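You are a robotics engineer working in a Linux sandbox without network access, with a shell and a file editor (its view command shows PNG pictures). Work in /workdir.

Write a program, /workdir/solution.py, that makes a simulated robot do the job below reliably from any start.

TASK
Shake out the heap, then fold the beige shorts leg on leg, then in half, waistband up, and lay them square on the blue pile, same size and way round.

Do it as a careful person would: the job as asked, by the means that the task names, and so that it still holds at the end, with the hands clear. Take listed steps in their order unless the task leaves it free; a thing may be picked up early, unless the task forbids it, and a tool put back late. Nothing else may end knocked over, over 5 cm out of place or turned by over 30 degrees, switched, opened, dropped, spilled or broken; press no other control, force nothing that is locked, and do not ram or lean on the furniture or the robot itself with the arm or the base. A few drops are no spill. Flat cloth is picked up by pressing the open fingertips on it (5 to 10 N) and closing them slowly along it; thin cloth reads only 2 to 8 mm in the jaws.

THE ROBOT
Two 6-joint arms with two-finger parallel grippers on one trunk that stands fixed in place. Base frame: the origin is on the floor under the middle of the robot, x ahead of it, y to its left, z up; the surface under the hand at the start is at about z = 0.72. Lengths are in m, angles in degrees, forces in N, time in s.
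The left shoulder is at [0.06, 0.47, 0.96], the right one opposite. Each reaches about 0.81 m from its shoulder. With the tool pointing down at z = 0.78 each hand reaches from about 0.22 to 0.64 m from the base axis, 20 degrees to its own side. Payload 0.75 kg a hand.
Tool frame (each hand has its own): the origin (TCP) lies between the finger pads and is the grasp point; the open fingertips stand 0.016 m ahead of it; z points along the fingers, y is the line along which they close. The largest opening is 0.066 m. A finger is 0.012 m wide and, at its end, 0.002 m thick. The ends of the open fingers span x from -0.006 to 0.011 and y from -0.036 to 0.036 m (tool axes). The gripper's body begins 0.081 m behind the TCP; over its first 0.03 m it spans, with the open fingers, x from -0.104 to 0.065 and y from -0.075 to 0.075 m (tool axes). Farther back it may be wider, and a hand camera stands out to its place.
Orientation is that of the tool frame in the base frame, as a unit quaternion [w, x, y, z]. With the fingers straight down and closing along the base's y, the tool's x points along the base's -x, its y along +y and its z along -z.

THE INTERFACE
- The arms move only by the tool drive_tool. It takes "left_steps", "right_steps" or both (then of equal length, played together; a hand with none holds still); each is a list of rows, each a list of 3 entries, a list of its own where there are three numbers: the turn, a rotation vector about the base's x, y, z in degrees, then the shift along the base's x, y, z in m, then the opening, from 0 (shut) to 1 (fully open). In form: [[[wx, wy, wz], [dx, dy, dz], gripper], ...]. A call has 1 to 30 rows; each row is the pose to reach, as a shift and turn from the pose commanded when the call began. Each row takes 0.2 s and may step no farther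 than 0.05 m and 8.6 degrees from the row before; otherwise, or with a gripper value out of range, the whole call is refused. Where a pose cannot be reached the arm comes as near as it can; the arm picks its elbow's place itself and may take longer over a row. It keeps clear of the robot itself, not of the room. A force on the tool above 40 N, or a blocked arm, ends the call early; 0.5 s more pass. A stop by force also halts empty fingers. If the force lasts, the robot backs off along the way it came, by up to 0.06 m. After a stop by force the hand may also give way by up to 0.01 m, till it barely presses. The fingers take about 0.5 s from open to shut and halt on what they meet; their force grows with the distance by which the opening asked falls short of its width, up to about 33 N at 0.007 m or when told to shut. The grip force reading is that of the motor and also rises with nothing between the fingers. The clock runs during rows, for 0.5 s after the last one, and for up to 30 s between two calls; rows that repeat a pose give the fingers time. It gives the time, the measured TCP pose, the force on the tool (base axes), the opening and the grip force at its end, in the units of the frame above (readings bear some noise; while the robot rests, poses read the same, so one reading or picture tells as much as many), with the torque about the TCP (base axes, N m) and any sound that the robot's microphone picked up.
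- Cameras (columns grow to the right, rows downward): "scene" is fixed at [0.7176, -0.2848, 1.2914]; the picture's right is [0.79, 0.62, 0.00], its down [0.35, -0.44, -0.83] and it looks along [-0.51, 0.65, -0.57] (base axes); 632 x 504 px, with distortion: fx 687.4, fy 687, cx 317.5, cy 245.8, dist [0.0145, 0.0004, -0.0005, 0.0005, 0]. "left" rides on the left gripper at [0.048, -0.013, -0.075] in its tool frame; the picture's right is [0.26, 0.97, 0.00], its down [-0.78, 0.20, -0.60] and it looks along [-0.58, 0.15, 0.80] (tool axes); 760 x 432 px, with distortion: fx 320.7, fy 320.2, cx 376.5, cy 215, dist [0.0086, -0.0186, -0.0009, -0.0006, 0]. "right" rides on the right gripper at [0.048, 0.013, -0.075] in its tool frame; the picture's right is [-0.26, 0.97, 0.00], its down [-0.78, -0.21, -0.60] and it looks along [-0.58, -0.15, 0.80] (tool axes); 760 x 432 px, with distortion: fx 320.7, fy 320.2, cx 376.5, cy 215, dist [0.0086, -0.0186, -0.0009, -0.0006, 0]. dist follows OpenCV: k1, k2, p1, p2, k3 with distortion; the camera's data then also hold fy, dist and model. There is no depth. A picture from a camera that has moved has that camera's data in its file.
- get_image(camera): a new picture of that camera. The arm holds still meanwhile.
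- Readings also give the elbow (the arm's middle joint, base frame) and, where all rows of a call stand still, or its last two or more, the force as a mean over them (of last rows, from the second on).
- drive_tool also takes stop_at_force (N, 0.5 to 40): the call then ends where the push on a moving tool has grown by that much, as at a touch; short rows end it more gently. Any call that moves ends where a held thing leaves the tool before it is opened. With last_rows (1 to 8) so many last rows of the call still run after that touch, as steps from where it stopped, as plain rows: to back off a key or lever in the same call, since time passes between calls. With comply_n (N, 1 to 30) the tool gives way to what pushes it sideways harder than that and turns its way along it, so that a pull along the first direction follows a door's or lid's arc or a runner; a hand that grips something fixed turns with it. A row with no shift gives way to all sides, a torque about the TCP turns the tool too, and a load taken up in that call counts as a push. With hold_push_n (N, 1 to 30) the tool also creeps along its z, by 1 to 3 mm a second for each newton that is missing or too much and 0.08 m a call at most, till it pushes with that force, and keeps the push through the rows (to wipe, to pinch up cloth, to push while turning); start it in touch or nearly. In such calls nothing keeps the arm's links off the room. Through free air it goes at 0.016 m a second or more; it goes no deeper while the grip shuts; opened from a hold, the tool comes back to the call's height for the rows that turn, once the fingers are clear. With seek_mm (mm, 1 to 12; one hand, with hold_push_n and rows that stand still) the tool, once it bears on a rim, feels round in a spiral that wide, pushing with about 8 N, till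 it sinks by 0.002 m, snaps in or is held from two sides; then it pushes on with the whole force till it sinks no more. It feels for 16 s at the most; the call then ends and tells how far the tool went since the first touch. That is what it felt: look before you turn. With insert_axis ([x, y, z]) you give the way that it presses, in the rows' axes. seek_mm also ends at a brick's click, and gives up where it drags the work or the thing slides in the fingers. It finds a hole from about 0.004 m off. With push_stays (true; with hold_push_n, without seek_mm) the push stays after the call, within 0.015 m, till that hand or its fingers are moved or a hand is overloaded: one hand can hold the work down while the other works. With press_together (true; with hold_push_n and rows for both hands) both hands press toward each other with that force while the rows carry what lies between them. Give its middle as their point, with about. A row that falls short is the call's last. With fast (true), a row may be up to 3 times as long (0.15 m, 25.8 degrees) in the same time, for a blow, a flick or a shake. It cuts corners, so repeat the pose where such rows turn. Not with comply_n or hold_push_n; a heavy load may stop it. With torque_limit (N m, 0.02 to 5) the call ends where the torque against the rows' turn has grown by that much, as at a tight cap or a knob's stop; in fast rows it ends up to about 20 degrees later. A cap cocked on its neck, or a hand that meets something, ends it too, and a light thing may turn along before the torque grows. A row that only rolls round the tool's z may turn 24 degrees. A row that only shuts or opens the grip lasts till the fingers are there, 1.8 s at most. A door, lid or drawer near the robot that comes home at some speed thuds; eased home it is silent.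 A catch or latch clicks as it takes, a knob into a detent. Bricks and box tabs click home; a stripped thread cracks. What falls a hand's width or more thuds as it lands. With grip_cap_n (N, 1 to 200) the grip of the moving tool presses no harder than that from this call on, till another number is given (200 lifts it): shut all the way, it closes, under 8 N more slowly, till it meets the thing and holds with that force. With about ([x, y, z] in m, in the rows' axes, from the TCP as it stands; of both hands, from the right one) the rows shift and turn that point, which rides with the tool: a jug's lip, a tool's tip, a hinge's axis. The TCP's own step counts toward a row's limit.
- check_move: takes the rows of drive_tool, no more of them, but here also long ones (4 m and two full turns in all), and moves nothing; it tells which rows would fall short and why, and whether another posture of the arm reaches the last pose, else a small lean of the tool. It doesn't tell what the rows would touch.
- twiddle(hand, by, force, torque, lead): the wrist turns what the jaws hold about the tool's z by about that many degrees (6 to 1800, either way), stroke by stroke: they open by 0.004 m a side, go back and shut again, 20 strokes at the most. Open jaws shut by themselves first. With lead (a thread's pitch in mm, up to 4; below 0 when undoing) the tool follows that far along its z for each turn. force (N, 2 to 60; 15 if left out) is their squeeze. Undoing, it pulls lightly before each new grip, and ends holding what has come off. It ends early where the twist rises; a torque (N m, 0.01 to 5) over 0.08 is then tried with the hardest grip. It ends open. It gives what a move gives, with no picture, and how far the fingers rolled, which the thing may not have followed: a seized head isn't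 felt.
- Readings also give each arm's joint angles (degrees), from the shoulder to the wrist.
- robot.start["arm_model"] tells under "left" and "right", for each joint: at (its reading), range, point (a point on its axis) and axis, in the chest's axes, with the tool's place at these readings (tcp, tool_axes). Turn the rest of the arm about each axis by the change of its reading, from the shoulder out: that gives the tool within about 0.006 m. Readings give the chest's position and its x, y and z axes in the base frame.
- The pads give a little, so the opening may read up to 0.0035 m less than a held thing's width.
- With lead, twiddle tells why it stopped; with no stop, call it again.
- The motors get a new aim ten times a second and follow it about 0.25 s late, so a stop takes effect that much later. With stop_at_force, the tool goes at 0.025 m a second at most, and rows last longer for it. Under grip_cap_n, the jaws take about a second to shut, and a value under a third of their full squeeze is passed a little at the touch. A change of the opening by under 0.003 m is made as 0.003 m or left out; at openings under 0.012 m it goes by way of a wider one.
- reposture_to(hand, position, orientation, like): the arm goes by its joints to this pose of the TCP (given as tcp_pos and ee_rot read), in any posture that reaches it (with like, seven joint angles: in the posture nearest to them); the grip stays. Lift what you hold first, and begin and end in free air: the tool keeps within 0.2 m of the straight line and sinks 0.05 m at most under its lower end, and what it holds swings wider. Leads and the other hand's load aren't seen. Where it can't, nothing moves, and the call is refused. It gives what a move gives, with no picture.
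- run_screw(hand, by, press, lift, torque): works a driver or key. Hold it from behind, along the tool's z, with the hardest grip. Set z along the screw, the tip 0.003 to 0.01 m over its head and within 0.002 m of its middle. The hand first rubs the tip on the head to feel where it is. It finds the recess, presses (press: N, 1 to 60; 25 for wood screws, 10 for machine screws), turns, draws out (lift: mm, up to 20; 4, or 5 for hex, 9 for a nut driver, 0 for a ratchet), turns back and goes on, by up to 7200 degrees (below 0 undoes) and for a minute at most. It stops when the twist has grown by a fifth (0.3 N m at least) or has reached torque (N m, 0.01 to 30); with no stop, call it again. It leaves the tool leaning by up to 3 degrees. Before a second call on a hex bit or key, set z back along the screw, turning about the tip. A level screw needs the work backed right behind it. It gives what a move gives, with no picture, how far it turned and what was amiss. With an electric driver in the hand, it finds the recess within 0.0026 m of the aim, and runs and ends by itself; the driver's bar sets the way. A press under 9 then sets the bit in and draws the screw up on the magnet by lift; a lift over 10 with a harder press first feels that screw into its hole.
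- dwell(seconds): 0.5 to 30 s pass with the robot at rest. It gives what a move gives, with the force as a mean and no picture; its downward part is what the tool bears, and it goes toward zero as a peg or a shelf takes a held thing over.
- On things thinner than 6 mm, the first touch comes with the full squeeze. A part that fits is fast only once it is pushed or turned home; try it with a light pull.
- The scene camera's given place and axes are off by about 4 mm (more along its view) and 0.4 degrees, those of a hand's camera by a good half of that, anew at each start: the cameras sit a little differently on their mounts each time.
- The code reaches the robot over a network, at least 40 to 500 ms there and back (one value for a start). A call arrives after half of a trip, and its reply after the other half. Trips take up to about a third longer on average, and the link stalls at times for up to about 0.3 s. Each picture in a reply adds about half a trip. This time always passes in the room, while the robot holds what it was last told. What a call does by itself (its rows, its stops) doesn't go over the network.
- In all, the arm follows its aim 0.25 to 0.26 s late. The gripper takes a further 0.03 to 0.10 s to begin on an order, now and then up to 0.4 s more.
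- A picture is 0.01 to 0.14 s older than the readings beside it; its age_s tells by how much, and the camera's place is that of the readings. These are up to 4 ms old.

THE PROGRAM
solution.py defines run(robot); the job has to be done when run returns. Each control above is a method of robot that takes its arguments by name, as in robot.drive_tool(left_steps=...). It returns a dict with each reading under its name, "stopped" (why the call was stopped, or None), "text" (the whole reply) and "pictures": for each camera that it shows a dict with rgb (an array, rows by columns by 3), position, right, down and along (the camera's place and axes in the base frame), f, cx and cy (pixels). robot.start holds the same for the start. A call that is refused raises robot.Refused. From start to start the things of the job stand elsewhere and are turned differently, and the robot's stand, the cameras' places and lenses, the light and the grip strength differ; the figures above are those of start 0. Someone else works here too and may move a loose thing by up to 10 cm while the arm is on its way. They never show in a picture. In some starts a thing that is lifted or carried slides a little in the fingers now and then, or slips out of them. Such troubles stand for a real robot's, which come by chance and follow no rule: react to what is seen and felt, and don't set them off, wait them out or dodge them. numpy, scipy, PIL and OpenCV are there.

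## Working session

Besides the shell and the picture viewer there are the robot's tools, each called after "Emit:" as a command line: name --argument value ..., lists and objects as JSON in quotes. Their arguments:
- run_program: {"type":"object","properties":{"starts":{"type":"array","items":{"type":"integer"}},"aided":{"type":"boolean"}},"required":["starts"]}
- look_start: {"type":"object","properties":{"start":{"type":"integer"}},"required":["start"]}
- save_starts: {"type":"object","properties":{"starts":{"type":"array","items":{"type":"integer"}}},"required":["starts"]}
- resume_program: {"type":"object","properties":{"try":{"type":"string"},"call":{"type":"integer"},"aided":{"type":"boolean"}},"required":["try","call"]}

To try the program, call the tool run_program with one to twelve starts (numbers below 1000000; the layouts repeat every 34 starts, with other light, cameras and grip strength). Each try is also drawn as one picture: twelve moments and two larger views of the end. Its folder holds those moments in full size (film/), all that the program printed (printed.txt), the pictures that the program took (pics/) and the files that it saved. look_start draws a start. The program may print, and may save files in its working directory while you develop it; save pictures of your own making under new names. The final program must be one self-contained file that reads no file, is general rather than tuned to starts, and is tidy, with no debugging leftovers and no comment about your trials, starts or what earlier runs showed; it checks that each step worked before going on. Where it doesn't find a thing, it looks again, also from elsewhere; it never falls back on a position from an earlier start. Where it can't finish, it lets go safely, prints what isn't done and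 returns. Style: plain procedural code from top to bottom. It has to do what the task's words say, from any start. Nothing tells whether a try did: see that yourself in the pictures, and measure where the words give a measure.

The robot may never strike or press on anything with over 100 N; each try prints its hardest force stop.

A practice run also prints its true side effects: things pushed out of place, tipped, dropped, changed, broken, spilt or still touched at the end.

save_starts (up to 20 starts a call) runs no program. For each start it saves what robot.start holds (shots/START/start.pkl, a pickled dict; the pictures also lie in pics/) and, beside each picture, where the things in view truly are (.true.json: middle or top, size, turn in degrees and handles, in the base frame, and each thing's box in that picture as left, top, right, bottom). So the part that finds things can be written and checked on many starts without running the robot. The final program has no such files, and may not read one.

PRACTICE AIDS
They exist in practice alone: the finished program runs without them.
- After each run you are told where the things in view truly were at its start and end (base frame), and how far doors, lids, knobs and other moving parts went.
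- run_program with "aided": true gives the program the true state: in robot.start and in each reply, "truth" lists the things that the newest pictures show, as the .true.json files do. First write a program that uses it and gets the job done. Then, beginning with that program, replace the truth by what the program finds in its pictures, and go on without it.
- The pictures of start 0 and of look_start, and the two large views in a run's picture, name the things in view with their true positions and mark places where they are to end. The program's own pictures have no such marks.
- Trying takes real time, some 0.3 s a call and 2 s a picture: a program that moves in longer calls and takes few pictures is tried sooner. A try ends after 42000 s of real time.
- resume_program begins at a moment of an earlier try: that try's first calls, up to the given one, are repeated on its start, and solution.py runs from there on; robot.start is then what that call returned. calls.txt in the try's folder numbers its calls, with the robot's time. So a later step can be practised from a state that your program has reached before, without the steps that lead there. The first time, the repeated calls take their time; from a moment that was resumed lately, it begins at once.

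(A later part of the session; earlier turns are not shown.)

```bash
cd /workdir; cat dev/d_job.py
```

```text
# ---------------------------------------------------------------- looking

def picture(h):
    reply = S['robot'].get_image(camera=h)
    record(h, reply)  # DEV
    view = make_view(h, reply['pictures'][h])
    return settle(view) if 'board' in S['fit'] else view


def rest_way(h):
    p = np.array([0.33, 0.42 * SIDE[h], 1.08])
    return way(p, radial(h, p, 15, 60 * SIDE[h]), 1, 0.12, by_joints=True)


def look_way(h, xy, height, swing=0):
    """Waypoint from which the hand's camera sees xy from above, between its fingers."""
    for lean_to in azimuth(h, xy) + SIDE[h] * np.arange(swing, -41, -10):
        for lean in range(47, 100, 4):
            tool = orient(lean_to + 155 * SIDE[h], lean, lean_to)
            ray = tool.apply([-0.78, 0.13 * SIDE[h], 0.62])
            p = at(xy, TABLE) + ray * height / ray[2] - tool.apply([0.048, -0.013 * SIDE[h], -0.075])
            if reachable(h, p, tool, 0.025):
                return way(p, tool, 1, 0.12, by_joints=True)
    note('NO LOOK', h, xy)  # DEV
    return rest_way(h)


def look(targets, height, swings=(0,), parked=()):
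    """Pictures from above of each hand's target."""
    views = []
    for swing in swings:
        ways = {h: [look_way(h, xy, height, swing)] for h, xy in targets.items()}
        move({**ways, **{h: [rest_way(h)] for h in parked}}, hold=1)
        views += [picture(h) for h in targets]
    return views


def watch():
    """A picture of the pile and what lies beside it, from the right hand high on its own side."""
    wrist = at(SHOULDER['right'][:2] + 0.4 * towards(azimuth('right', S['pile'])), 1.38)
    tool = radial('right', wrist, 15 + np.degrees(np.arctan2(distance('right', S['pile']) - 0.53, 0.55)), -150)
    if (tool * S['right'][1].inv()).magnitude() > np.radians(5):
        move({'right': [way(wrist + HAND * tool.apply(UP), tool, 1, 0.12, by_joints=True)]}, hold=1)
    return picture('right')


def survey():
    """Looks round, calibrates the cameras and finds table, pile, heap and basket."""
    views = [make_view(h, start) for h, start in S['robot'].start['pictures'].items()]
    for rise in (0.0, 0.1):
        for x, y, z, lean, twist in SURVEY_POSES:
            move({h: [way([x, y * SIDE[h], z + rise], radial(h, [x, y * SIDE[h]], lean, twist * SIDE[h]), 1, 0.1)]
                  for h in HANDS}, hold=1)
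            views += [picture(h) for h in HANDS]
        table = guess_table(views)
        if table is None:
            continue
        S['fit']['table'] = table
        calibrate(views, (0.15, 0.08, 0.04))
        pile = find_pile(views)
        if pile is None:
            continue
        S['fit']['board'] = guess_board(views, fit_box(pile))
        calibrate(views, (0.04, 0.02))
        cloth, pile = find_cloth(views)[0], find_pile(views)
        if cloth is None or pile is None:
            continue
        S['pile'], S['middle'], S['basket'] = fit_box(pile), cells_of(cloth).mean(0), find_basket(views)
        S['shape'] = seen_from(place_of(S['pile']), outline(pile))
        S['clutter'] = np.zeros(MAP_SHAPE, bool) if S['basket'] is None else box_mask(S['basket'], 0.008)
        S['near'] = np.sort(box_corners(S['fit']['table'])[:, 0])[:2].mean()
        note('survey', S['near'], S['basket'], S['pile'], S['fit']['left'][6:].round(1), S['fit']['right'][6:].round(1))  # DEV
        return True
    return False


# ---------------------------------------------------------------- handling cloth

def touch_point(xy, tool, level):
    """Where the TCP is when the fingertips touch the level at xy."""
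    axes = tool.as_matrix()
    tip = TIP_DEPTH * axes[:, 2]
    return at(xy - tip[:2], level - tip[2] - min(0.011 * axes[2, 0], -0.006 * axes[2, 0]))


def clears_clutter(p, tool):
    """Whether the gripper keeps off what else stands on the table."""
    body = p + tool.apply(GRIPPER)
    return not (sample(S['clutter'], body) & (body[:, 2] < TABLE + BASKET_HEIGHT + 0.005)).any()


def has_room(p, tool):
    """Whether the gripper and the wrist keep off the clutter and off the robot's own stand."""
    along = tool.apply(UP)[0]
    return p[0] - 0.07 * along > NEAREST and p[0] - 0.29 * along > NEAREST - 0.08 and clears_clutter(p, tool)


def clears_left_arm(left, p, tool):
    """Whether the right gripper keeps to the right of the left arm in its pose left."""
    wrist = (left[0] - 0.27 * left[1].apply(UP))[:2]
    body = p + tool.apply([[0, 0, -HAND], [-0.085, 0, -0.11]])
    return seen_from(np.r_[wrist, azimuth('left', wrist)], body[:, :2])[:, 1].max() < -0.095


def pinch_tool(h, places, yaws, leeway=30, best_lean=0, left=None):
    """The tool with level fingertips and about the best lean that reaches the places, its pads about along one of yaws."""
    choices = [(abs(off) * 20 / max(leeway, 1) + abs(lean - best_lean) + 25 * rank, yaw + off, lean)
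               for rank, yaw in enumerate(yaws) for off in range(-leeway, leeway + 1, 10) for lean in range(-36, 46, 4)]
    for _, yaw, lean in sorted(choices):
        tool = orient(yaw, lean, yaw if abs(wrap(yaw - azimuth(h, places[0]))) < 90 else yaw + 180)
        if all(has_room(p, tool) and reachable(h, p - 0.01 * UP, tool, 0.012) and (not left or clears_left_arm(left, p, tool))
               for p in (touch_point(xy, tool, TABLE) for xy in places)):
            return tool
    return None


def edge_bite(h, point, outward, yaws, **limits):
    """A pinch over an edge: one finger pins the cloth, the other sweeps in from beside it."""
    start = point + outward * (HALF_OPENING - BITE)
    places = [start, start - outward * SWEEP]
    return places + [pinch_tool(h, places, yaws, **limits)]


def ridge_bite(h, edge, outward, yaw, inset, offs=range(0, 91, 10), left=None):
    """A pinch of all layers next to an edge: both fingers stand on the cloth, with the pads as near yaw as the arm allows."""
    for off in offs:
        place = edge - outward * max(inset, MARGIN + HALF_OPENING * towards(off)[1])
        tool = pinch_tool(h, [place], [yaw - SIDE[h] * off], 0, left=left)
        if tool is not None:
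            break
    return [place, place - 0.002 * outward, tool]


def corner_bite(h, corner, facing, depth, **limits):
    """A pinch across the tip of a corner."""
    inward = unit(sum(corner['edges']))
    place = corner['point'] + inward * (depth + corner['blunt'])
    return [place, place + 0.003 * inward, pinch_tool(h, [place], [heading(inward) + facing], 50, **limits)]


def holds(hands, least=0.0005, most=0.035):
    return all(least < S['reply'][h + '_width'] < most for h in hands)


def press(touch, force=PUSH):
    """Sinks the fingertips of each hand onto its touch point till they push on the cloth."""
    for h in touch:
        S['sent'][h] = reading(h)
    push = {'hold': 5, 'tries': 1, 'hold_push_n': force, 'insert_axis': [0, 0, -1]}
    if not move({h: [way(touch[h] + 0.004 * UP, rows=3)] for h in touch}, **push):
        move({h: [way(rows=3)] for h in touch}, **push)
    report('press', touch)  # DEV
    for h in touch:
        S[h][0] = at(S[h][0], measured(h)[0][2] - 0.005)
        S['sent'][h] = with_errors(h, *S[h][:2], -1)


def pinch(bites, cloth=None, opening=1.0, trust=1.0):
    """Presses the open fingertips down and closes them; a bite is where they land, where they meet, and the tool."""
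    if any(tool is None for _, _, tool in bites.values()):
        note('no tool', {h: b[0].round(3) for h, b in bites.items()})  # DEV
        return False
    S['facing'].update({h: 90 * np.sign(tool.apply([-1, 0, 0])[1]) for h, (_, _, tool) in bites.items()})
    S['skew'].update({h: 0 for h in bites})
    touch = {h: touch_point(start - SKID * towards(azimuth(h, start)), tool, TABLE) for h, (start, _, tool) in bites.items()}
    ways = {}
    for h, (_, _, tool) in bites.items():
        back = -tool.apply(UP) if tool.apply([1, 0, 0])[2] < 0 else UP
        above = way(touch[h] + 0.09 * back + 0.08 * UP, tool, 1, 0.11, by_joints=True)
        ways[h] = [above if turn == h else way() for turn in bites] + [way(touch[h] + 0.09 * back)]
    if not move(ways):
        return False
    tag('hover')  # DEV
    for h in bites if cloth is not None else ():
        shift = cloth_shift(picture(h), cloth, bites[h][0])
        if shift is None:
            return False
        touch[h][:2] += trust * shift
    move({h: [way(touch[h] + 0.055 * UP, grip=opening), way(touch[h] + 0.025 * UP)] for h in bites})
    report('low', bites)  # DEV
    press(touch)
    meet = {h: S[h][0] + at(end - start, 0) for h, (start, end, _) in bites.items()}
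    move({h: [way(meet[h], grip=0.15, rows=5), way(meet[h] + 0.006 * UP, grip=0)] for h in bites}, hold=1, grip_cap_n=200)
    report('shut', bites)  # DEV
    move({h: [way(meet[h] + 0.012 * UP, grip=0), way(rows=2), way(meet[h] + 0.05 * UP, rows=2)] for h in bites},
         grip_cap_n=SQUEEZE)
    report('lift', bites)  # DEV
    if not holds(bites, 0.0012):
        release(bites)
        return False
    return True


def release(hands, away=np.zeros(2), rise=0.0):
    """Opens the fingers, and on leaving wipes what stood up between them down towards away."""
    ways = {}
    for h in hands:
        p, tool = S[h][:2]
        ways[h] = []
        for far, up, grip, rows in ((0.01, 0.002 + rise, 0.55, 3), (0.04, 0.01 + rise, 0.55, 3), (0.048, 0.05, 0.55, 2),
                                    (0.03, 0.13, 1, 2)):
            pose = np.maximum(p + at(far * away, up), [min(p[0], NEAREST + 0.01), -1, 0]), tool
            if not (reachable(h, *pose) and clears_clutter(*pose)):
                pose = carry(h, pose[0] + GRIP_DEPTH * tool.apply(UP), tool_yaw(h), lean=30)['pose'][:2]
            ways[h].append(way(*pose, grip, rows=rows))
    move(ways, grip_cap_n=200)


def set_back(hands, shift=np.zeros(2)):
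    """Lowers what was just pinched onto the table again, and lets go."""
    move({h: [way(S[h][0] + at(shift, -0.035), rows=3)] for h in hands})
    release(hands)


def pinch_layers(h, bites, cloth, **thickness):
    """Tries one bite after the other till the jaws read the right thickness; whether they hold any cloth in the end."""
    for bite in bites:
        if holds([h]):
            set_back([h])
        if pinch({h: bite}, cloth) and holds([h], **thickness):
            break
    return holds([h])


def carry(h, tip, yaw, step=0.048, lean=0, swing=0):
    """Waypoint that brings the fingertips to tip, or as far above it as the clutter asks for."""
    for rise in np.arange(0, 0.13, 0.01):
        p, tool = reach_pose(h, np.r_[max(tip[0], STAND), tip[1], tip[2] + rise], yaw, lean, swing)
        if all(clears_clutter(p + at(0.02 * towards(angle), -0.012), tool) for angle in range(0, 360, 90)):
            break
    return way(p, tool, step=step)


def tool_yaw(h):
    """The yaw that the hand's tool would have if it stood upright, counted on from the arm's own heading."""
    _, _, z, w = (S[h][1] * DOWN.inv()).as_quat()
    return azimuth(h, S[h][0]) + wrap(2 * np.degrees(np.arctan2(z, w)) - azimuth(h, S[h][0]))


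def dangle(xy, z, wrist, step):
    """Waypoint for the left hand while the shorts hang from it; wrist is its twist and its swing."""
    return way(*reach_pose('left', at(xy, z), azimuth('left', xy) + wrist[0], 42, wrist[1]), step=step, by_joints=True)


def shake(hands, times):
    move({h: [way(S[h][0] - 0.1 * k * UP, step=0.12) for _ in range(times) for k in (1, 0)] for h in hands}, hold=1)
    report('shake', hands)  # DEV
    return holds(hands)


def carry_between(span, stations):
    """Carries an edge between the hands; a station is its middle, its yaw, the row length and the tools' lean."""
    ways = {h: [] for h in HANDS}
    for middle, yaw, step, lean in stations:
        for h in HANDS:
            tip, skew = middle + at(SIDE[h] * span / 2 * towards(yaw + 90), 0), S['skew'][h]
            twist = S['facing'][h] + skew * np.interp(lean, (0, 57), (0.5, -0.7))
            ways[h].append(carry(h, tip, yaw + twist, step, lean, -0.75 * azimuth(h, tip) * bool(skew and lean)))
    move(ways)
    return holds(HANDS)


def fling(lane):
    """Shakes the shorts by their waistband, swings them out along the lane and draws them back to its start."""
    far = max((s for s in np.arange(0.2, 0.42, 0.01)
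               if all(distance(h, within(lane, (s, SIDE[h] * WAIST_SPAN / 2))) < FARTHEST for h in HANDS)), default=0.2)
    stroke = np.interp(far, (0.25, 0.33), (0.35, 0.3))
    track = [(far - stroke, 1.31, 0.08, 57), (far, 1.27, stroke / 2.9, 66), (far + 0.008, 1.265, 0.1, 66),
             (far + 0.008, 1.16, 0.12, 63), (far - 0.03, 1.06, 0.12, 54), (0.13, 0.86, 0.07, 27), (0.03, 0.77, 0.045, 0),
             (0, TABLE + 0.012, 0.03, 0)]
    stations = [(at(within(lane, (s, 0)), z), lane[2], step, lean) for s, z, step, lean in track]
    if not (carry_between(WAIST_SPAN - 0.05, [([0.36, lane[1], 1.0], 0, 0.06, 30)])
            and carry_between(WAIST_SPAN, stations[:1]) and shake(HANDS, 3)):
        return False
    snap('scene', 'spread'); note('fling', lane, float(far))  # DEV
    return carry_between(WAIST_SPAN, stations[1:])


def free_lane():
    """The place from which the table is free for the open shorts, between the pile and the basket."""
    pile, basket = box_corners(S['fit']['board'])[2, 1], cells_of(S['clutter'])[:, 1].max(initial=-1)
    return np.array([max(0.31, S['near'] + 0.08), min(pile - 0.225, np.clip(basket + 0.19, 0.03, 0.07)), 5])


def put_down():
    """Shakes out whatever the hands still hold, draws it down onto the free lane, and lets go."""
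    lane, held = free_lane(), [h for h in HANDS if holds([h])]
    track = [at(within(lane, (s, 0)), z) for s, z in ((0.12, 1.33), (0.29, 1.15), (0.25, 0.92), (0.12, 0.79), (0.05, TABLE + 0.02))]
    if len(held) == 2:
        carry_between(np.linalg.norm(fingertip('left') - fingertip('right')), [(at(track[0], 1.0), 0, 0.06, 33)])
        release(['left'])
    for h in held[-1:]:
        move({OTHER[h]: [rest_way(OTHER[h])]})
        move({h: [carry(h, track[0], tool_yaw(h), 0.08)]})
        shake([h], 2)
        move({h: [carry(h, p, tool_yaw(h), 0.06) for p in track[1:]]})
        S['hints'], S['middle'] = [fingertip(h)[:2]], within(lane, (0.14, 0))
        release([h], np.array([-0.9, 0.0]))


# ---------------------------------------------------------------- making room

def mark_basket(place):
    S['basket'][[0, 1, 4]] = place
    S['clutter'] = box_mask(S['basket'], 0.008)


def see_basket():
    """Looks for the basket about where it was left; whether it was seen."""
    tag('basket')  # DEV
    guess, shape = place_of(S['basket']), box_corners(S['basket'] * [0, 0, 1, 1, 0])
    for height, swing in ((0.5, 0), (0.58, -20)):
        seen = basket_evidence(look({'right': guess[:2]}, height, (swing,), ['left']))
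        place = best_fit(seen, shape, guess, guess[:2], 0.3, 60)
        note('basket', place, [TR.get('work basket', {}).get(k) for k in ('centre', 'yaw')])  # DEV
        if seen[polygon_mask(within(place, shape))].mean() > 0.45:
< truncated lines 319-519 >
...xp(-margins / 0.02).sum() + (steer / 25) ** 2 + (astray / 12) ** 2 + length

    return min((np.array([x, y, turn]) for x in np.arange(0.28, 0.52, 0.015) for y in np.arange(0.04, 0.46, 0.015)
                for turn in range(-45, 11, 5)), key=cost)


def hang_and_lay(span, drop, lane, direction, lean):
    """Lifts the line between the hands till both halves hang from it, then lays them down along the lane to its start."""
    tips = [fingertip(h)[:2] for h in HANDS]
    here = np.r_[np.mean(tips, 0), heading(tips[0] - tips[1]) - 90]
    S['facing'] = {h: tool_yaw(h) - here[2] for h in HANDS}
    turning = np.linspace(here, np.r_[within(lane, (-0.2 * direction, 0)), lane[2]], 5)
    rising = [(at(turning[1], 0.97), turning[1, 2], 0.05, lean)] + [(at(p, 1.17), p[2], 0.07, 0) for p in turning[2:]]
    if not (carry_between(span, rising) and shake(HANDS, 2)):
        return False
    snap('scene', 'line'); report('hung'); note('span', float(span), float(np.linalg.norm(fingertip('left') - fingertip('right'))))  # DEV
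    track = ((drop + 0.075, drop + 0.065, 0.06), (drop + 0.065, drop + 0.015, 0.025), (drop + 0.015, drop - 0.045, 0.045),
             (0.18, 0.116, 0.05), (0.14, 0.075, 0.06), (0.07, 0.05, 0.04), (0, 0.028, 0.04))
    scale = min(direction, (within(lane, (0, span / 2))[0] - STAND) / (track[0][0] * towards(lane[2])[0]))
    return carry_between(span, [(at(within(lane, (-scale * s, 0)), TABLE + z), lane[2], step, lean) for s, z, step in track])


def take_inseams(waist, down):
    """The right hand draws the waistband up till the left one can pinch both legs; gives how far from their hems it did."""
    across = towards(heading(down) + 90)
    for attempt, (x, height) in enumerate(PULLS):
        tag('gap%d' % attempt)  # DEV
        top = waist + (x - waist[0]) * down
        move({'right': [carry('right', at(xy, TABLE + height), tool_yaw('right'), 0.035) for xy in ((S['right'][0][:2] + top) / 2, top)]})
        report('pull', ['right'])  # DEV
        views = look({'left': top + 0.37 * down}, 0.41, (10,))
        cloth, _ = find_cloth(views)
        if cloth is None or not holds(['right']):
            continue
        hem = edge_point(cloth, top + np.sqrt((RISE + LEG - 0.06) ** 2 - height ** 2) * down, down, 0.07)
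        left, right = inseams(views[0], hem, down)
        ends = np.array([edge_point(cloth, left + 0.028 * across, down), edge_point(cloth, right - 0.028 * across, down)])
        inset = HEM + np.ptp(ends @ down) / 2
        middle = ends.mean(0) - inset * down
        note('inseams', ends.mean(0), float(height), left, right, float(np.linalg.norm(left - right)))  # DEV
        if np.linalg.norm(left - right) > WIDEST_GAP or not sample(cloth, middle + np.outer([-1, 1], HALF_OPENING * across)).all():
            continue
        bite = [middle, middle - 0.002 * down, pinch_tool('left', [middle], [heading(down)], 20)]
        if pinch_layers('left', [bite] * 2, cloth, most=BOTH_HEMS) and holds(HANDS):
            return inset + np.ptp(ends @ down) / 4
    return None


def fold_legs(cloth, waist, down, length):
    """Takes the shorts up by their centre line, so that leg falls on leg, and lays them down; gives where."""
    bites = [ridge_bite('right', waist + 0.004 * towards(heading(down) + 90), -down, heading(down), inset)
             for inset in (0.036, 0.048, 0.056)]
    if not pinch_layers('right', bites, cloth, least=WHOLE_BAND):
        return None
    length -= (fingertip('right')[:2] - waist) @ down
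    inset = take_inseams(waist, down)
    if inset is None:
        return None
    span, place = length - inset, doubled_place()
    lane = np.r_[within(place, (LEG - inset - span / 2 - 0.027, 0.03)), place[2] - 90]
    if not hang_and_lay(span + SLACK, 0.305, lane, 1, 0):
        return None
    report('laid'); note('place', place)  # DEV
    S['hints'], S['middle'] = [within(place, DOUBLED[-1])], within(place, (-0.06, 0.14))
    release(HANDS, towards(place[2] - 90), 0.004)
    return place


def fold_bites(ends, place, depth):
    """The bites at both ends of the fold line, depth farther in than usual; the left hand turns to make room."""
    across = towards(place[2] + 90)
    for off in range(0, 81, 16):
        inner = ridge_bite('left', ends[0], -across, place[2] - 90, MARGIN + depth / 2, [off])
        left = None if inner[2] is None else (touch_point(inner[0], inner[2], TABLE), inner[2])
        outer = ridge_bite('right', ends[1], across, place[2] - 90, 0.034 + depth, left=left)
        if left and outer[2] is not None:
            break
    dev_bites(inner, outer)  # DEV
    return {'left': inner, 'right': outer}


def take_fold_line(planned):
    """The hands pinch all layers at both ends of the line that halves the doubled shorts, if these lie neatly."""
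    for attempt in range(3):
        tag('doubled')  # DEV
        cloth, _ = find_cloth(look(dict(zip(HANDS, within(planned, [(0.09, 0.19), (-0.26, 0.15)]))), 0.55 + 0.02 * attempt))
        if cloth is None:
            continue
        place = fold_corner(cloth & ~S['clutter'], planned)
        ends = [edge_point(cloth, within(place, end), towards(place[2] + side))
                for end, side in (((-SLANT, 0), -90), ((SLANT, 0.27), 90))]
        note('doubled', place, seen_from(place, ends), 'true', seen_from(place, np.array(dev_corners())[:, :2]))  # DEV
        note('misfit', float(doubled_misfit(cloth, place)))  # DEV
        if doubled_misfit(cloth, place) > 0.033:
            return False
        if not pinch(fold_bites(ends, place, 0), cloth):
            continue
        for depth in (0.014, 0.028, 0.028):
            thin = {h: bite for h, bite in fold_bites(ends, place, depth).items() if not holds([h], BOTH_LEGS)}
            if not thin:
                break
            set_back(thin)
            pinch(thin)
        return holds(HANDS, BOTH_LEGS)
    return False


def fold_half(place):
    """Takes the doubled shorts up by their fold line and lays them down with the waistband on top; gives where."""
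    if not take_fold_line(place):
        return None
    span, place = np.linalg.norm(fingertip('left') - fingertip('right')), folded_place()
    if not hang_and_lay(span + SLACK / 2, RISE - 0.018, np.r_[within(place, (0, -0.135)), place[2]], -1, 33):
        return None
    report('over'); note('place', place)  # DEV
    S['hints'], S['middle'] = [within(place, (RISE, -0.18))], within(place, (0.13, -0.14))
    release(['right'], towards(place[2] - 135), 0.004)
    return place


# ---------------------------------------------------------------- stacking

def see_pile():
    """Finds where the pile's top is now; whether it was seen."""
    tag('pile')  # DEV
    guess = place_of(S['pile'])
    for swing in (SWING / 2, 0, SWING):
        kind = top_view(look({'left': guess[:2]}, 0.58, (swing,), ['right'])[0], TABLE + PILE_HEIGHT - 0.005)
        seen = np.float32(np.isin(kind, (BLUE, GREY_BLUE))) - (kind == GREEN) - np.float32(0.8) * (kind == TAN)
        place = best_fit(seen, S['shape'], guess, guess[:2], 0.3, 60)
        note('pile', place - guess, float(seen[polygon_mask(within(place, S['shape']))].mean()))  # DEV
        if seen[polygon_mask(within(place, S['shape']))].mean() > 0.4:
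            S['pile'][[0, 1, 4]] = place
            S['fit']['board'][:2] += (place - guess)[:2]
            return True
    return False


def see_folded(corner):
    """Where the folded shorts lie, whose corner the left hand holds, and how far their outline is off the pile's."""
    tag('folded')  # DEV
    hand = np.r_[fingertip('left')[:2], corner[2]]
    guess = np.r_[within(hand, S['pile'][2:4] * [0.5, -0.5] - [0.03, -0.04]), corner[2]]
    for height in (0.56, 0.62):
        views = look({'right': S['middle'] + [0.02, 0.03]}, height)
        cloth, place = find_cloth(views)[0], find_shape(views, guess, hand[:2], 1)
        if cloth is not None:
            note('folded', place, 'grip', seen_from(place, hand[:2]), float(misfit(cloth, within(place, S['shape']), box_mask(np.r_[hand[:2], 0.2, 0.2, place[2]])))); truth('folded')  # DEV
            if FORCE and not D.get('forced'): D['forced'] = 1; return place, 1  # DEV
            return place, misfit(cloth, within(place, S['shape']), box_mask(np.r_[hand[:2], 0.2, 0.2, place[2]]))
    return None, np.inf


def tow_path(lead, place):
    """Where to draw the point lead so that the cloth trails from place onto the pile: the places on the way, and the miss."""
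    grip, goal = seen_from(place, lead), place_of(S['pile']) + SPRING_BACK
    arm = grip - HEAVIEST
    trail = np.linalg.norm(arm) + 0.007 / np.linalg.norm(arm)

    def follow(x):
        points, turns = [lead], [place[2]]
        for steer in np.interp(np.linspace(0, 5, 20), range(6), x[1:]):
            points.append(points[-1] + x[0] / 20 * towards(turns[-1] + heading(arm) + steer))
            turns.append(turns[-1] + x[0] / 20 * (np.degrees(towards(steer)[1] / trail) + DRIFT))
        last = np.r_[within(np.r_[points[-1], turns[-1]], -grip), turns[-1]]
        return np.c_[points, turns], (last - goal) * [1, 1, 0.003]

    length = np.linalg.norm((goal - place)[:2]) + 0.01
    best = least_squares(lambda x: np.r_[follow(x)[1] / 0.003, x / [0.3, 60, 60, 60, 50, 35, 25]], np.r_[length, np.zeros(6)],
                         bounds=([0] + [-60] * 6, [1.7 * length + 0.05] + [60] * 6), x_scale=[0.1] + [20] * 6, max_nfev=30)
    track, miss = follow(best.x)
    return track, np.linalg.norm(miss)


def tow(place):
    """Draws the folded shorts onto the pile by what the left hand holds, steering by the right hand's camera."""
    slope, grip = depth_in(box_mask(S['pile'])), seen_from(place, fingertip('left')[:2])
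    yaw, lag = tool_yaw('left') - place[2], np.zeros(2)
    tag('carry')  # DEV
    for rows in (8, 7, 8, 10, 14, 20):
        lead = fingertip('left')[:2]
        track, miss = tow_path(lead, place)
        if np.linalg.norm(track[-1, :2] - lead) < 0.005 or not holds(['left']):
            break
        stops = track[rows:0:-max(1, int(0.035 / np.linalg.norm(track[1, :2] - lead)))][::-1]
        heights = TABLE + np.interp(sample(slope, stops), (-0.12, -0.06), (0.035, PILE_HEIGHT + LIFT))
        move({'left': [carry('left', at(stop[:2] + lag, z), yaw + stop[2]) for stop, z in zip(stops, heights)]})
        hand = np.r_[fingertip('left')[:2], stops[-1, 2]]
        lag = np.clip(lag + (stops[-1] - hand)[:2], -0.012, 0.012)
        place = find_shape([watch()], np.r_[within(hand, -grip), hand[2]], hand[:2], 4)
        note('towed', float(miss), 'aim', stops[-1], 'hand', fingertip('left'), 'seen', place, 'grip', seen_from(place, hand[:2]))  # DEV
    move({'left': [carry('left', at(fingertip('left')[:2] + lag, TABLE + PILE_HEIGHT + 0.014), yaw + place[2], 0.02)]})
    release(['left'], towards(place[2] + 165))
    return place


def nudge(place):
    """Slides the folded shorts square onto the pile with the left fingertips, set on them ahead of their middle."""
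    goal = place_of(S['pile'])
    goal = goal + D.pop('off', 0)  # DEV
    shift, turn = seen_from(place, within(goal, HEAVIEST)) - HEAVIEST, goal[2] - place[2]
    aside = np.degrees(np.arcsin(np.clip(0.003 * turn / (np.linalg.norm(shift) + 0.001), -0.9, 0.9)))
    spot = HEAVIEST + [0.06, 0.085] * towards(heading(shift) - aside)
    start, end = within(place, spot), within(goal, spot)
    tool = pinch_tool('left', [start, end], [azimuth('left', start), azimuth('left', start) + 180], 40)
    if tool is None:
        return
    touch = touch_point(start, tool, TABLE + PILE_HEIGHT + 0.02)
    move({'left': [way(touch + 0.15 * UP, tool, 1, 0.11, by_joints=True), way(touch + 0.06 * UP), way(touch + 0.025 * UP)]})
    press({'left': touch}, NUDGE)
    aim = fingertip('left')[:2] + end - start + 0.003 * unit(end - start)
    for _ in range(2):
        move({'left': [way(S['left'][0] + at(aim - fingertip('left')[:2], 0), turn_z(turn) * tool, step=0.008)]})
        note('nudge', spot, end - start, float(turn), aim - fingertip('left')[:2]); report('nudged', ['left'])  # DEV
    move({'left': [way(measured('left')[0] + 0.03 * UP, rows=2), way(measured('left')[0] + 0.12 * UP)]})


def stack(place):
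    """Brings the folded shorts onto the pile and squares them up; gives how far their edges are off."""
    for attempt in range(5):
        if holds(['left']):
            place = tow(place)
        tag('end')  # DEV
        place = find_shape(look({'left': place[:2]}, 0.56, (SWING, 0), ['right']), place, place[:2], 0.3)
        miss = np.abs(seen_from(place_of(S['pile']), within(place, S['shape'])) - S['shape']).max()
        note('stacked', place - place_of(S['pile']), float(miss), TR.get('folded blue shorts', {}).get('centre')); truth('end'); snap('scene', 'final')  # DEV
        if attempt == 0 and miss < 0.018: D['off'], miss = at(0.022 * towards(D['v'] * 37), 0), 0.02  # DEV
        if miss < 0.012 + 0.002 * attempt or attempt == 4:
            break
        if attempt == 2: break  # DEV
        if miss < 0.07:
            nudge(place)
        else:
            corner = within(place, S['pile'][2:4] * [-0.5, 0.5] - [0, 0.04])
            pinch({'left': edge_bite('left', corner, -towards(place[2]), [place[2] + 90, place[2] - 90])})
    return miss


# ---------------------------------------------------------------- the job

def fold_and_stack():
    """Gives None when the shorts lie folded on the pile, else what is left undone."""
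    for attempt in range(4):
        flat = shake_out()
        doubled = fold_legs(*flat) if flat else None
        corner = fold_half(doubled) if doubled is not None and see_pile() else None
        place, untidy = (None, np.inf) if corner is None else see_folded(corner)
        if untidy < 0.034:
            miss = stack(place)
            return None if miss < 0.025 else 'the folded shorts lie %.1f cm off the pile' % (100 * miss)
        if corner is None:
            put_down()
        else:
            release(['left'])
    return 'the shorts could not be folded neatly, and they are not on the pile'


def do_job():
    """Gives a list of what is left undone."""
    if not survey():
        return ['the table, the pile or the heap was not found, so the shorts are neither folded nor stacked']
    if S['basket'] is None:
        return [fold_and_stack()]
    home = place_of(S['basket'])
    slide_basket(far_corner())
    undone = [fold_and_stack()]
    see_basket()
    if not slide_basket(home):
        undone.append('the basket was not seen back in its place')
    return undone


def run(robot):
    S.update(robot=robot, reply=robot.start, hints=[], facing={}, skew={},
             fit={'scene': np.zeros(6), 'left': np.zeros(12), 'right': np.zeros(12)})
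    S['sent'] = {h: reading(h) for h in HANDS}
    for h in HANDS:
        S[h] = measured(h) + [1.0]
    dev_start()  # DEV
    undone = do_job()
    move({h: [rest_way(h)] for h in HANDS})
    for what in filter(None, undone):
        print('Not done: %s.' % what)
```

```bash
cd /workdir; sed -n 317,522p dev/d_job.py
```

```text
        note('basket', place, [TR.get('work basket', {}).get(k) for k in ('centre', 'yaw')])  # DEV
        if seen[polygon_mask(within(place, shape))].mean() > 0.45:
            mark_basket(place)
            return True
    return False


def wall_pose(place):
    """The pose in which the right hand holds the near end of the basket's right wall when the basket is at place."""
    p = at(within(place, [0.05, 0] - S['basket'][2:4] / 2), TABLE + BASKET_HEIGHT - 0.014)
    tools = [orient(place[2], lean, place[2]) for lean in sorted(range(0, 57, 2), key=lambda lean: abs(lean - 32))]
    return p, next((tool for tool in tools if reachable('right', p, tool, 0.008)), tools[0])


def slide_basket(goal):
    """The right hand slides the basket by its wall to the place goal; whether it was then seen there."""
    for _ in range(3):
        poses = [wall_pose(place) for place in np.linspace(place_of(S['basket']), goal, 5)]
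        p, tool = poses[0]
        if move({'right': [way(p + 0.1 * UP, tool, 1, 0.11, by_joints=True), way(p + 0.05 * UP), way(p, rows=2)]}, tries=1):
            move({'right': [way(grip=0, rows=4)]}, hold=1, grip_cap_n=WALL_GRIP)
        if holds(['right']):
            move({'right': [way(*pose, step=0.03) for pose in poses[1:]]})
            mark_basket(goal)
        p, tool = S['right'][:2]
        move({'right': [way(grip=0.7, rows=3), way(p + 0.06 * (UP - tool.apply(UP)), rows=3)]}, grip_cap_n=200)
        if not see_basket():
            return False
        if np.linalg.norm(S['basket'][:2] - goal[:2]) < 0.025 and abs(S['basket'][4] - goal[2]) < 12:
            return True
    return False


def far_corner():
    """The place in the table's far right corner where the basket is out of the way."""
    table = S['fit']['table']
    return np.r_[within(place_of(table), ((table - S['basket'])[2:4] / 2 - 0.012) * [1, -1]), table[4]]


# ---------------------------------------------------------------- shaking out

def take_first_corner():
    """The left hand pinches the corner that looks most like one of the waistband's; the right one fetches it if need be."""
    for attempt in range(4):
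        tag('heap')  # DEV
        cloth, bare = find_cloth(look({'left': S['middle']}, 0.42 + 0.04 * attempt, (0, SWING), ['right']))
        if cloth is None:
            continue
        S['middle'] = cells_of(cloth).mean(0)
        corners = sorted(find_corners(cloth, bare), key=lambda corner: roundness(corner) + 60 * min(
            [np.linalg.norm(corner['point'] - hint) for hint in S['hints']], default=0))
        dev_corner(corners, (2, 3))  # DEV
        choices = ((h, corner, corner_bite(h, corner, facing, 0.016)) for corner in corners[:3]
                   for h, facing in (('left', 180), ('right', 0), ('right', 180)))
        h, corner, bite = next((choice for choice in choices if choice[2][2] is not None), (None,) * 3)
        if not (bite and pinch({h: bite}, cloth, 0.72, 0)):
            continue
        outward = -unit(sum(corner['edges']))
        if h == 'right':
            put_down()
        elif attempt >= 2 or holds([h], most=ONE_CORNER):
            S['skew'][h] = 45 - wrap(tool_yaw(h) - heading(outward))
            S['skew'][h] *= TWIST  # DEV
            return True
        else:
            S['hints'] = [corner['point'] + 0.03 * outward]
            set_back([h], 0.03 * outward)
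    return False


def far_corners(cloth, bare, goal):
    """The corners near goal that may end the waistband, whose other end the left hand holds."""
    held, found = fingertip('left'), []
    for corner in find_corners(cloth, bare):
        span, to_hand = np.linalg.norm(at(corner['point'], TABLE) - held), unit(held[:2] - corner['point'])
        if (0.26 < span < 0.38 and max(edge @ to_hand for edge in corner['edges']) > 0.3
                and np.linalg.norm(corner['point'] - goal) < 0.13 and roundness(corner) < 8):
            found.append(corner)
    dev_corner(sorted(found, key=roundness), (2, 3), find_corners(cloth, bare), held)  # DEV
    return sorted(found, key=roundness)


def take_second_corner():
    """Shakes the shorts from the left hand, lays them out in a curve, and pinches the waistband's far corner."""
    goal = np.array([max(0.33, S['near'] + 0.14), min(0.05, box_corners(S['fit']['board'])[:, 1].min() - 0.24)])
    shear = np.array([[1, max(0.05 - goal[1], 0) / 0.55], [0, 1]])
    over_pile = PILE_HEIGHT * (goal[1] < 0.05)
    curve = (((-0.033, 0.295), 1.37 + 1.5 * over_pile, 0.1), ((-0.043, 0.32), 1.26 + over_pile, 0.08), ((0.06, 0.04), 1.09, 0.07),
             ((0.1, -0.072), 1.02, 0.06), ((0.2, -0.077), 0.95, 0.05), ((0.275, -0.07), 0.875, 0.04))
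    peeling = (((0.285, 0.03), (-0.01, -0.075), 0.4), ((0.25, 0.16), (0.02, -0.11), 0.43), ((0.16, 0.26), (0.02, -0.11), 0.43))
    for wrist in WRISTS:
        here, twist = S['left'][0], -inverse('left', *S['left'][:2])[0][5]
        move({'left': [dangle(here[:2], here[2] + 0.1, (twist, 0), 0.05),
                       dangle(goal + [0.055, 0.05], 1.41 + over_pile, wrist, 0.08)],
              'right': [way(), rest_way('right')]})
        if not shake(['left'], 2):
            return False
        dev_hang()  # DEV
        move({'left': [dangle(goal + offset @ shear, z, wrist, step) for offset, z, step in curve]})
        for offset, aim, height in peeling:
            move({'left': [dangle(goal + offset @ shear, 0.875, wrist, 0.04)]})
            S['hints'], S['middle'] = [fingertip('left')[:2]], goal + [0.1, 0.08]
            if not holds(['left']):
                return False
            tag('fan%d' % (100 * offset[1]))  # DEV
            cloth, bare = find_cloth(look({'right': goal + aim}, height))
            for corner in far_corners(cloth, bare, goal)[:1] if cloth is not None else ():
                if pinch({'right': corner_bite('right', corner, 0, 0.018, best_lean=28)}, cloth, 0.72):
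                    S['facing'] = {'left': 90, 'right': 90}
                    return holds(HANDS)
        tag('x')  # DEV
        move({'right': [rest_way('right')]})
    return False


def lay_flat(unroll):
    """Flings the shorts out along the free lane and lets go; to unroll the left corner, the right hand first draws them on."""
    lane, back = free_lane(), np.array([-0.9, 0.0])
    laid = fling(lane)
    S['hints'], S['middle'] = [fingertip(h)[:2] + [-0.03, INSET * SIDE[h]] for h in HANDS], within(lane, (0.1, 0))
    if laid and unroll:
        drag = 0.05 * towards(lane[2] - 90)
        S['hints'] = [hint + 0.7 * drag for hint in S['hints']]
        release(['left'], back)
        move({'right': [way(S['right'][0] + at(drag, 0.006), rows=4)]})
        release(['right'], back)
    elif laid:
        release(HANDS, back)
    return laid


def see_flat():
    """The shorts as they were laid out, the waistband's ends and how open they lie; None if they are not there."""
    tag('flat')  # DEV
    cloth, bare = find_cloth(look({h: S['middle'] + [0.01, 0.16 * SIDE[h]] for h in HANDS}, 0.58))
    if cloth is None:
        return None
    left, right = S['hints'] = waist_ends(cloth, *S['hints'])
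    shape = [(0.0, 0.18), (0.2, 0.24), (0.4, 0.24), (0.4, -0.24), (0.2, -0.24), (0.0, -0.18)]
    covered = 1 - bare[polygon_mask(within(np.r_[(left + right) / 2, heading(left - right) - 90], shape))].mean()
    note('flat', left, right, float(np.linalg.norm(left - right)), float(covered)); truth('flat')  # DEV
    return cloth, left, right, covered


def shake_out():
    """From the heap to shorts that lie open with their waistband towards the robot; gives them and their centre line."""
    if not (take_first_corner() and take_second_corner() and lay_flat(DRAG)):
        return None
    for attempt, least_cover in enumerate((1.0, 0.9, 0.88)):
        flat = see_flat()
        if flat is None or flat[3] < 0.5:
            return None
        cloth, left, right, covered = flat
        width, across, down = np.linalg.norm(left - right), unit(left - right), towards(heading(left - right) - 90)
        waist = edge_point(cloth, (left + right) / 2, -down)
        length = (edge_point(cloth, waist + (RISE + LEG) * down, down, 0.07) - waist) @ down
        note('centre', waist, float(length))  # DEV
        if length > 0.42 and covered > least_cover and 0.362 < width < 0.397:
            return cloth, waist, down, length
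        bites = {h: edge_bite(h, end - SIDE[h] * across * INSET, -down, [heading(-SIDE[h] * across)])
                 for h, end in zip(HANDS, (left, right))}
        if attempt == 2 or attempt and length < 0.42:
            pinch({'right': bites['right']}, cloth)
            return None
        if pinch(bites, cloth) and not lay_flat(attempt and width < 0.362):
            return None


# ---------------------------------------------------------------- folding

def free_table(overlap):
    """How far each cell lies from the table's edge, the basket and the board, whose rim may be overlapped."""
    return depth_in(box_mask(S['fit']['table']) & ~S['clutter'] & ~box_mask(S['fit']['board'], -overlap))


def clearance(room, place, corners):
    """The least room along the outline with these corners at a place."""
    return sample(room, within(place, np.linspace(corners, np.roll(corners, 1, 0), 6))).min()


def doubled_place():
    """Where the doubled shorts are to lie: as near as there is room to where both hands reach their fold line best."""
    room = free_table(0.06)

    def cost(place):
        return (((place - HANDIEST) / [0.03, 0.04, 6]) ** 2).sum() + 3 * np.exp(-clearance(room, place, DOUBLED * [1, 1.1]) / 0.02)

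    return min((np.array([x, y, turn]) for x in np.arange(0.56, 0.63, 0.01) for y in np.arange(-0.04, 0.2, 0.01)
                for turn in range(85, 110, 3)), key=cost)


def folded_place():
    """Where the corner between both folds is to lie so that the shorts trail from there square onto the pile."""
    room, goal, final = free_table(0.01), box_corners(S['pile'])[1], S['pile'][4]

    def cost(place):
        length = np.linalg.norm(goal - place[:2])
        steer = 0.19 * (final - place[2]) / length
        astray = wrap(heading(goal - place[:2]) - (final + place[2]) / 2 - 123 - steer)
        far_left, far_right, near_right = within(place, [(0.335, -0.02), (0.335, -0.25), (0, -0.25)])
        margins = np.r_[clearance(room, place, [(0, 0), (0.34, 0), (0.34, -0.2), (0.26, -0.31), (0, -0.3)]),
                        near_right[0] - NEAREST, 0.77 - distance('left', far_left), 0.77 - distance('right', far_right)]
        return np.exp(-margins / 0.02).sum() + (steer / 25) ** 2 + (astray / 12) ** 2 + length

    return min((np.array([x, y, turn]) for x in np.arange(0.28, 0.52, 0.015) for y in np.arange(0.04, 0.46, 0.015)
                for turn in range(-45, 11, 5)), key=cost)
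```

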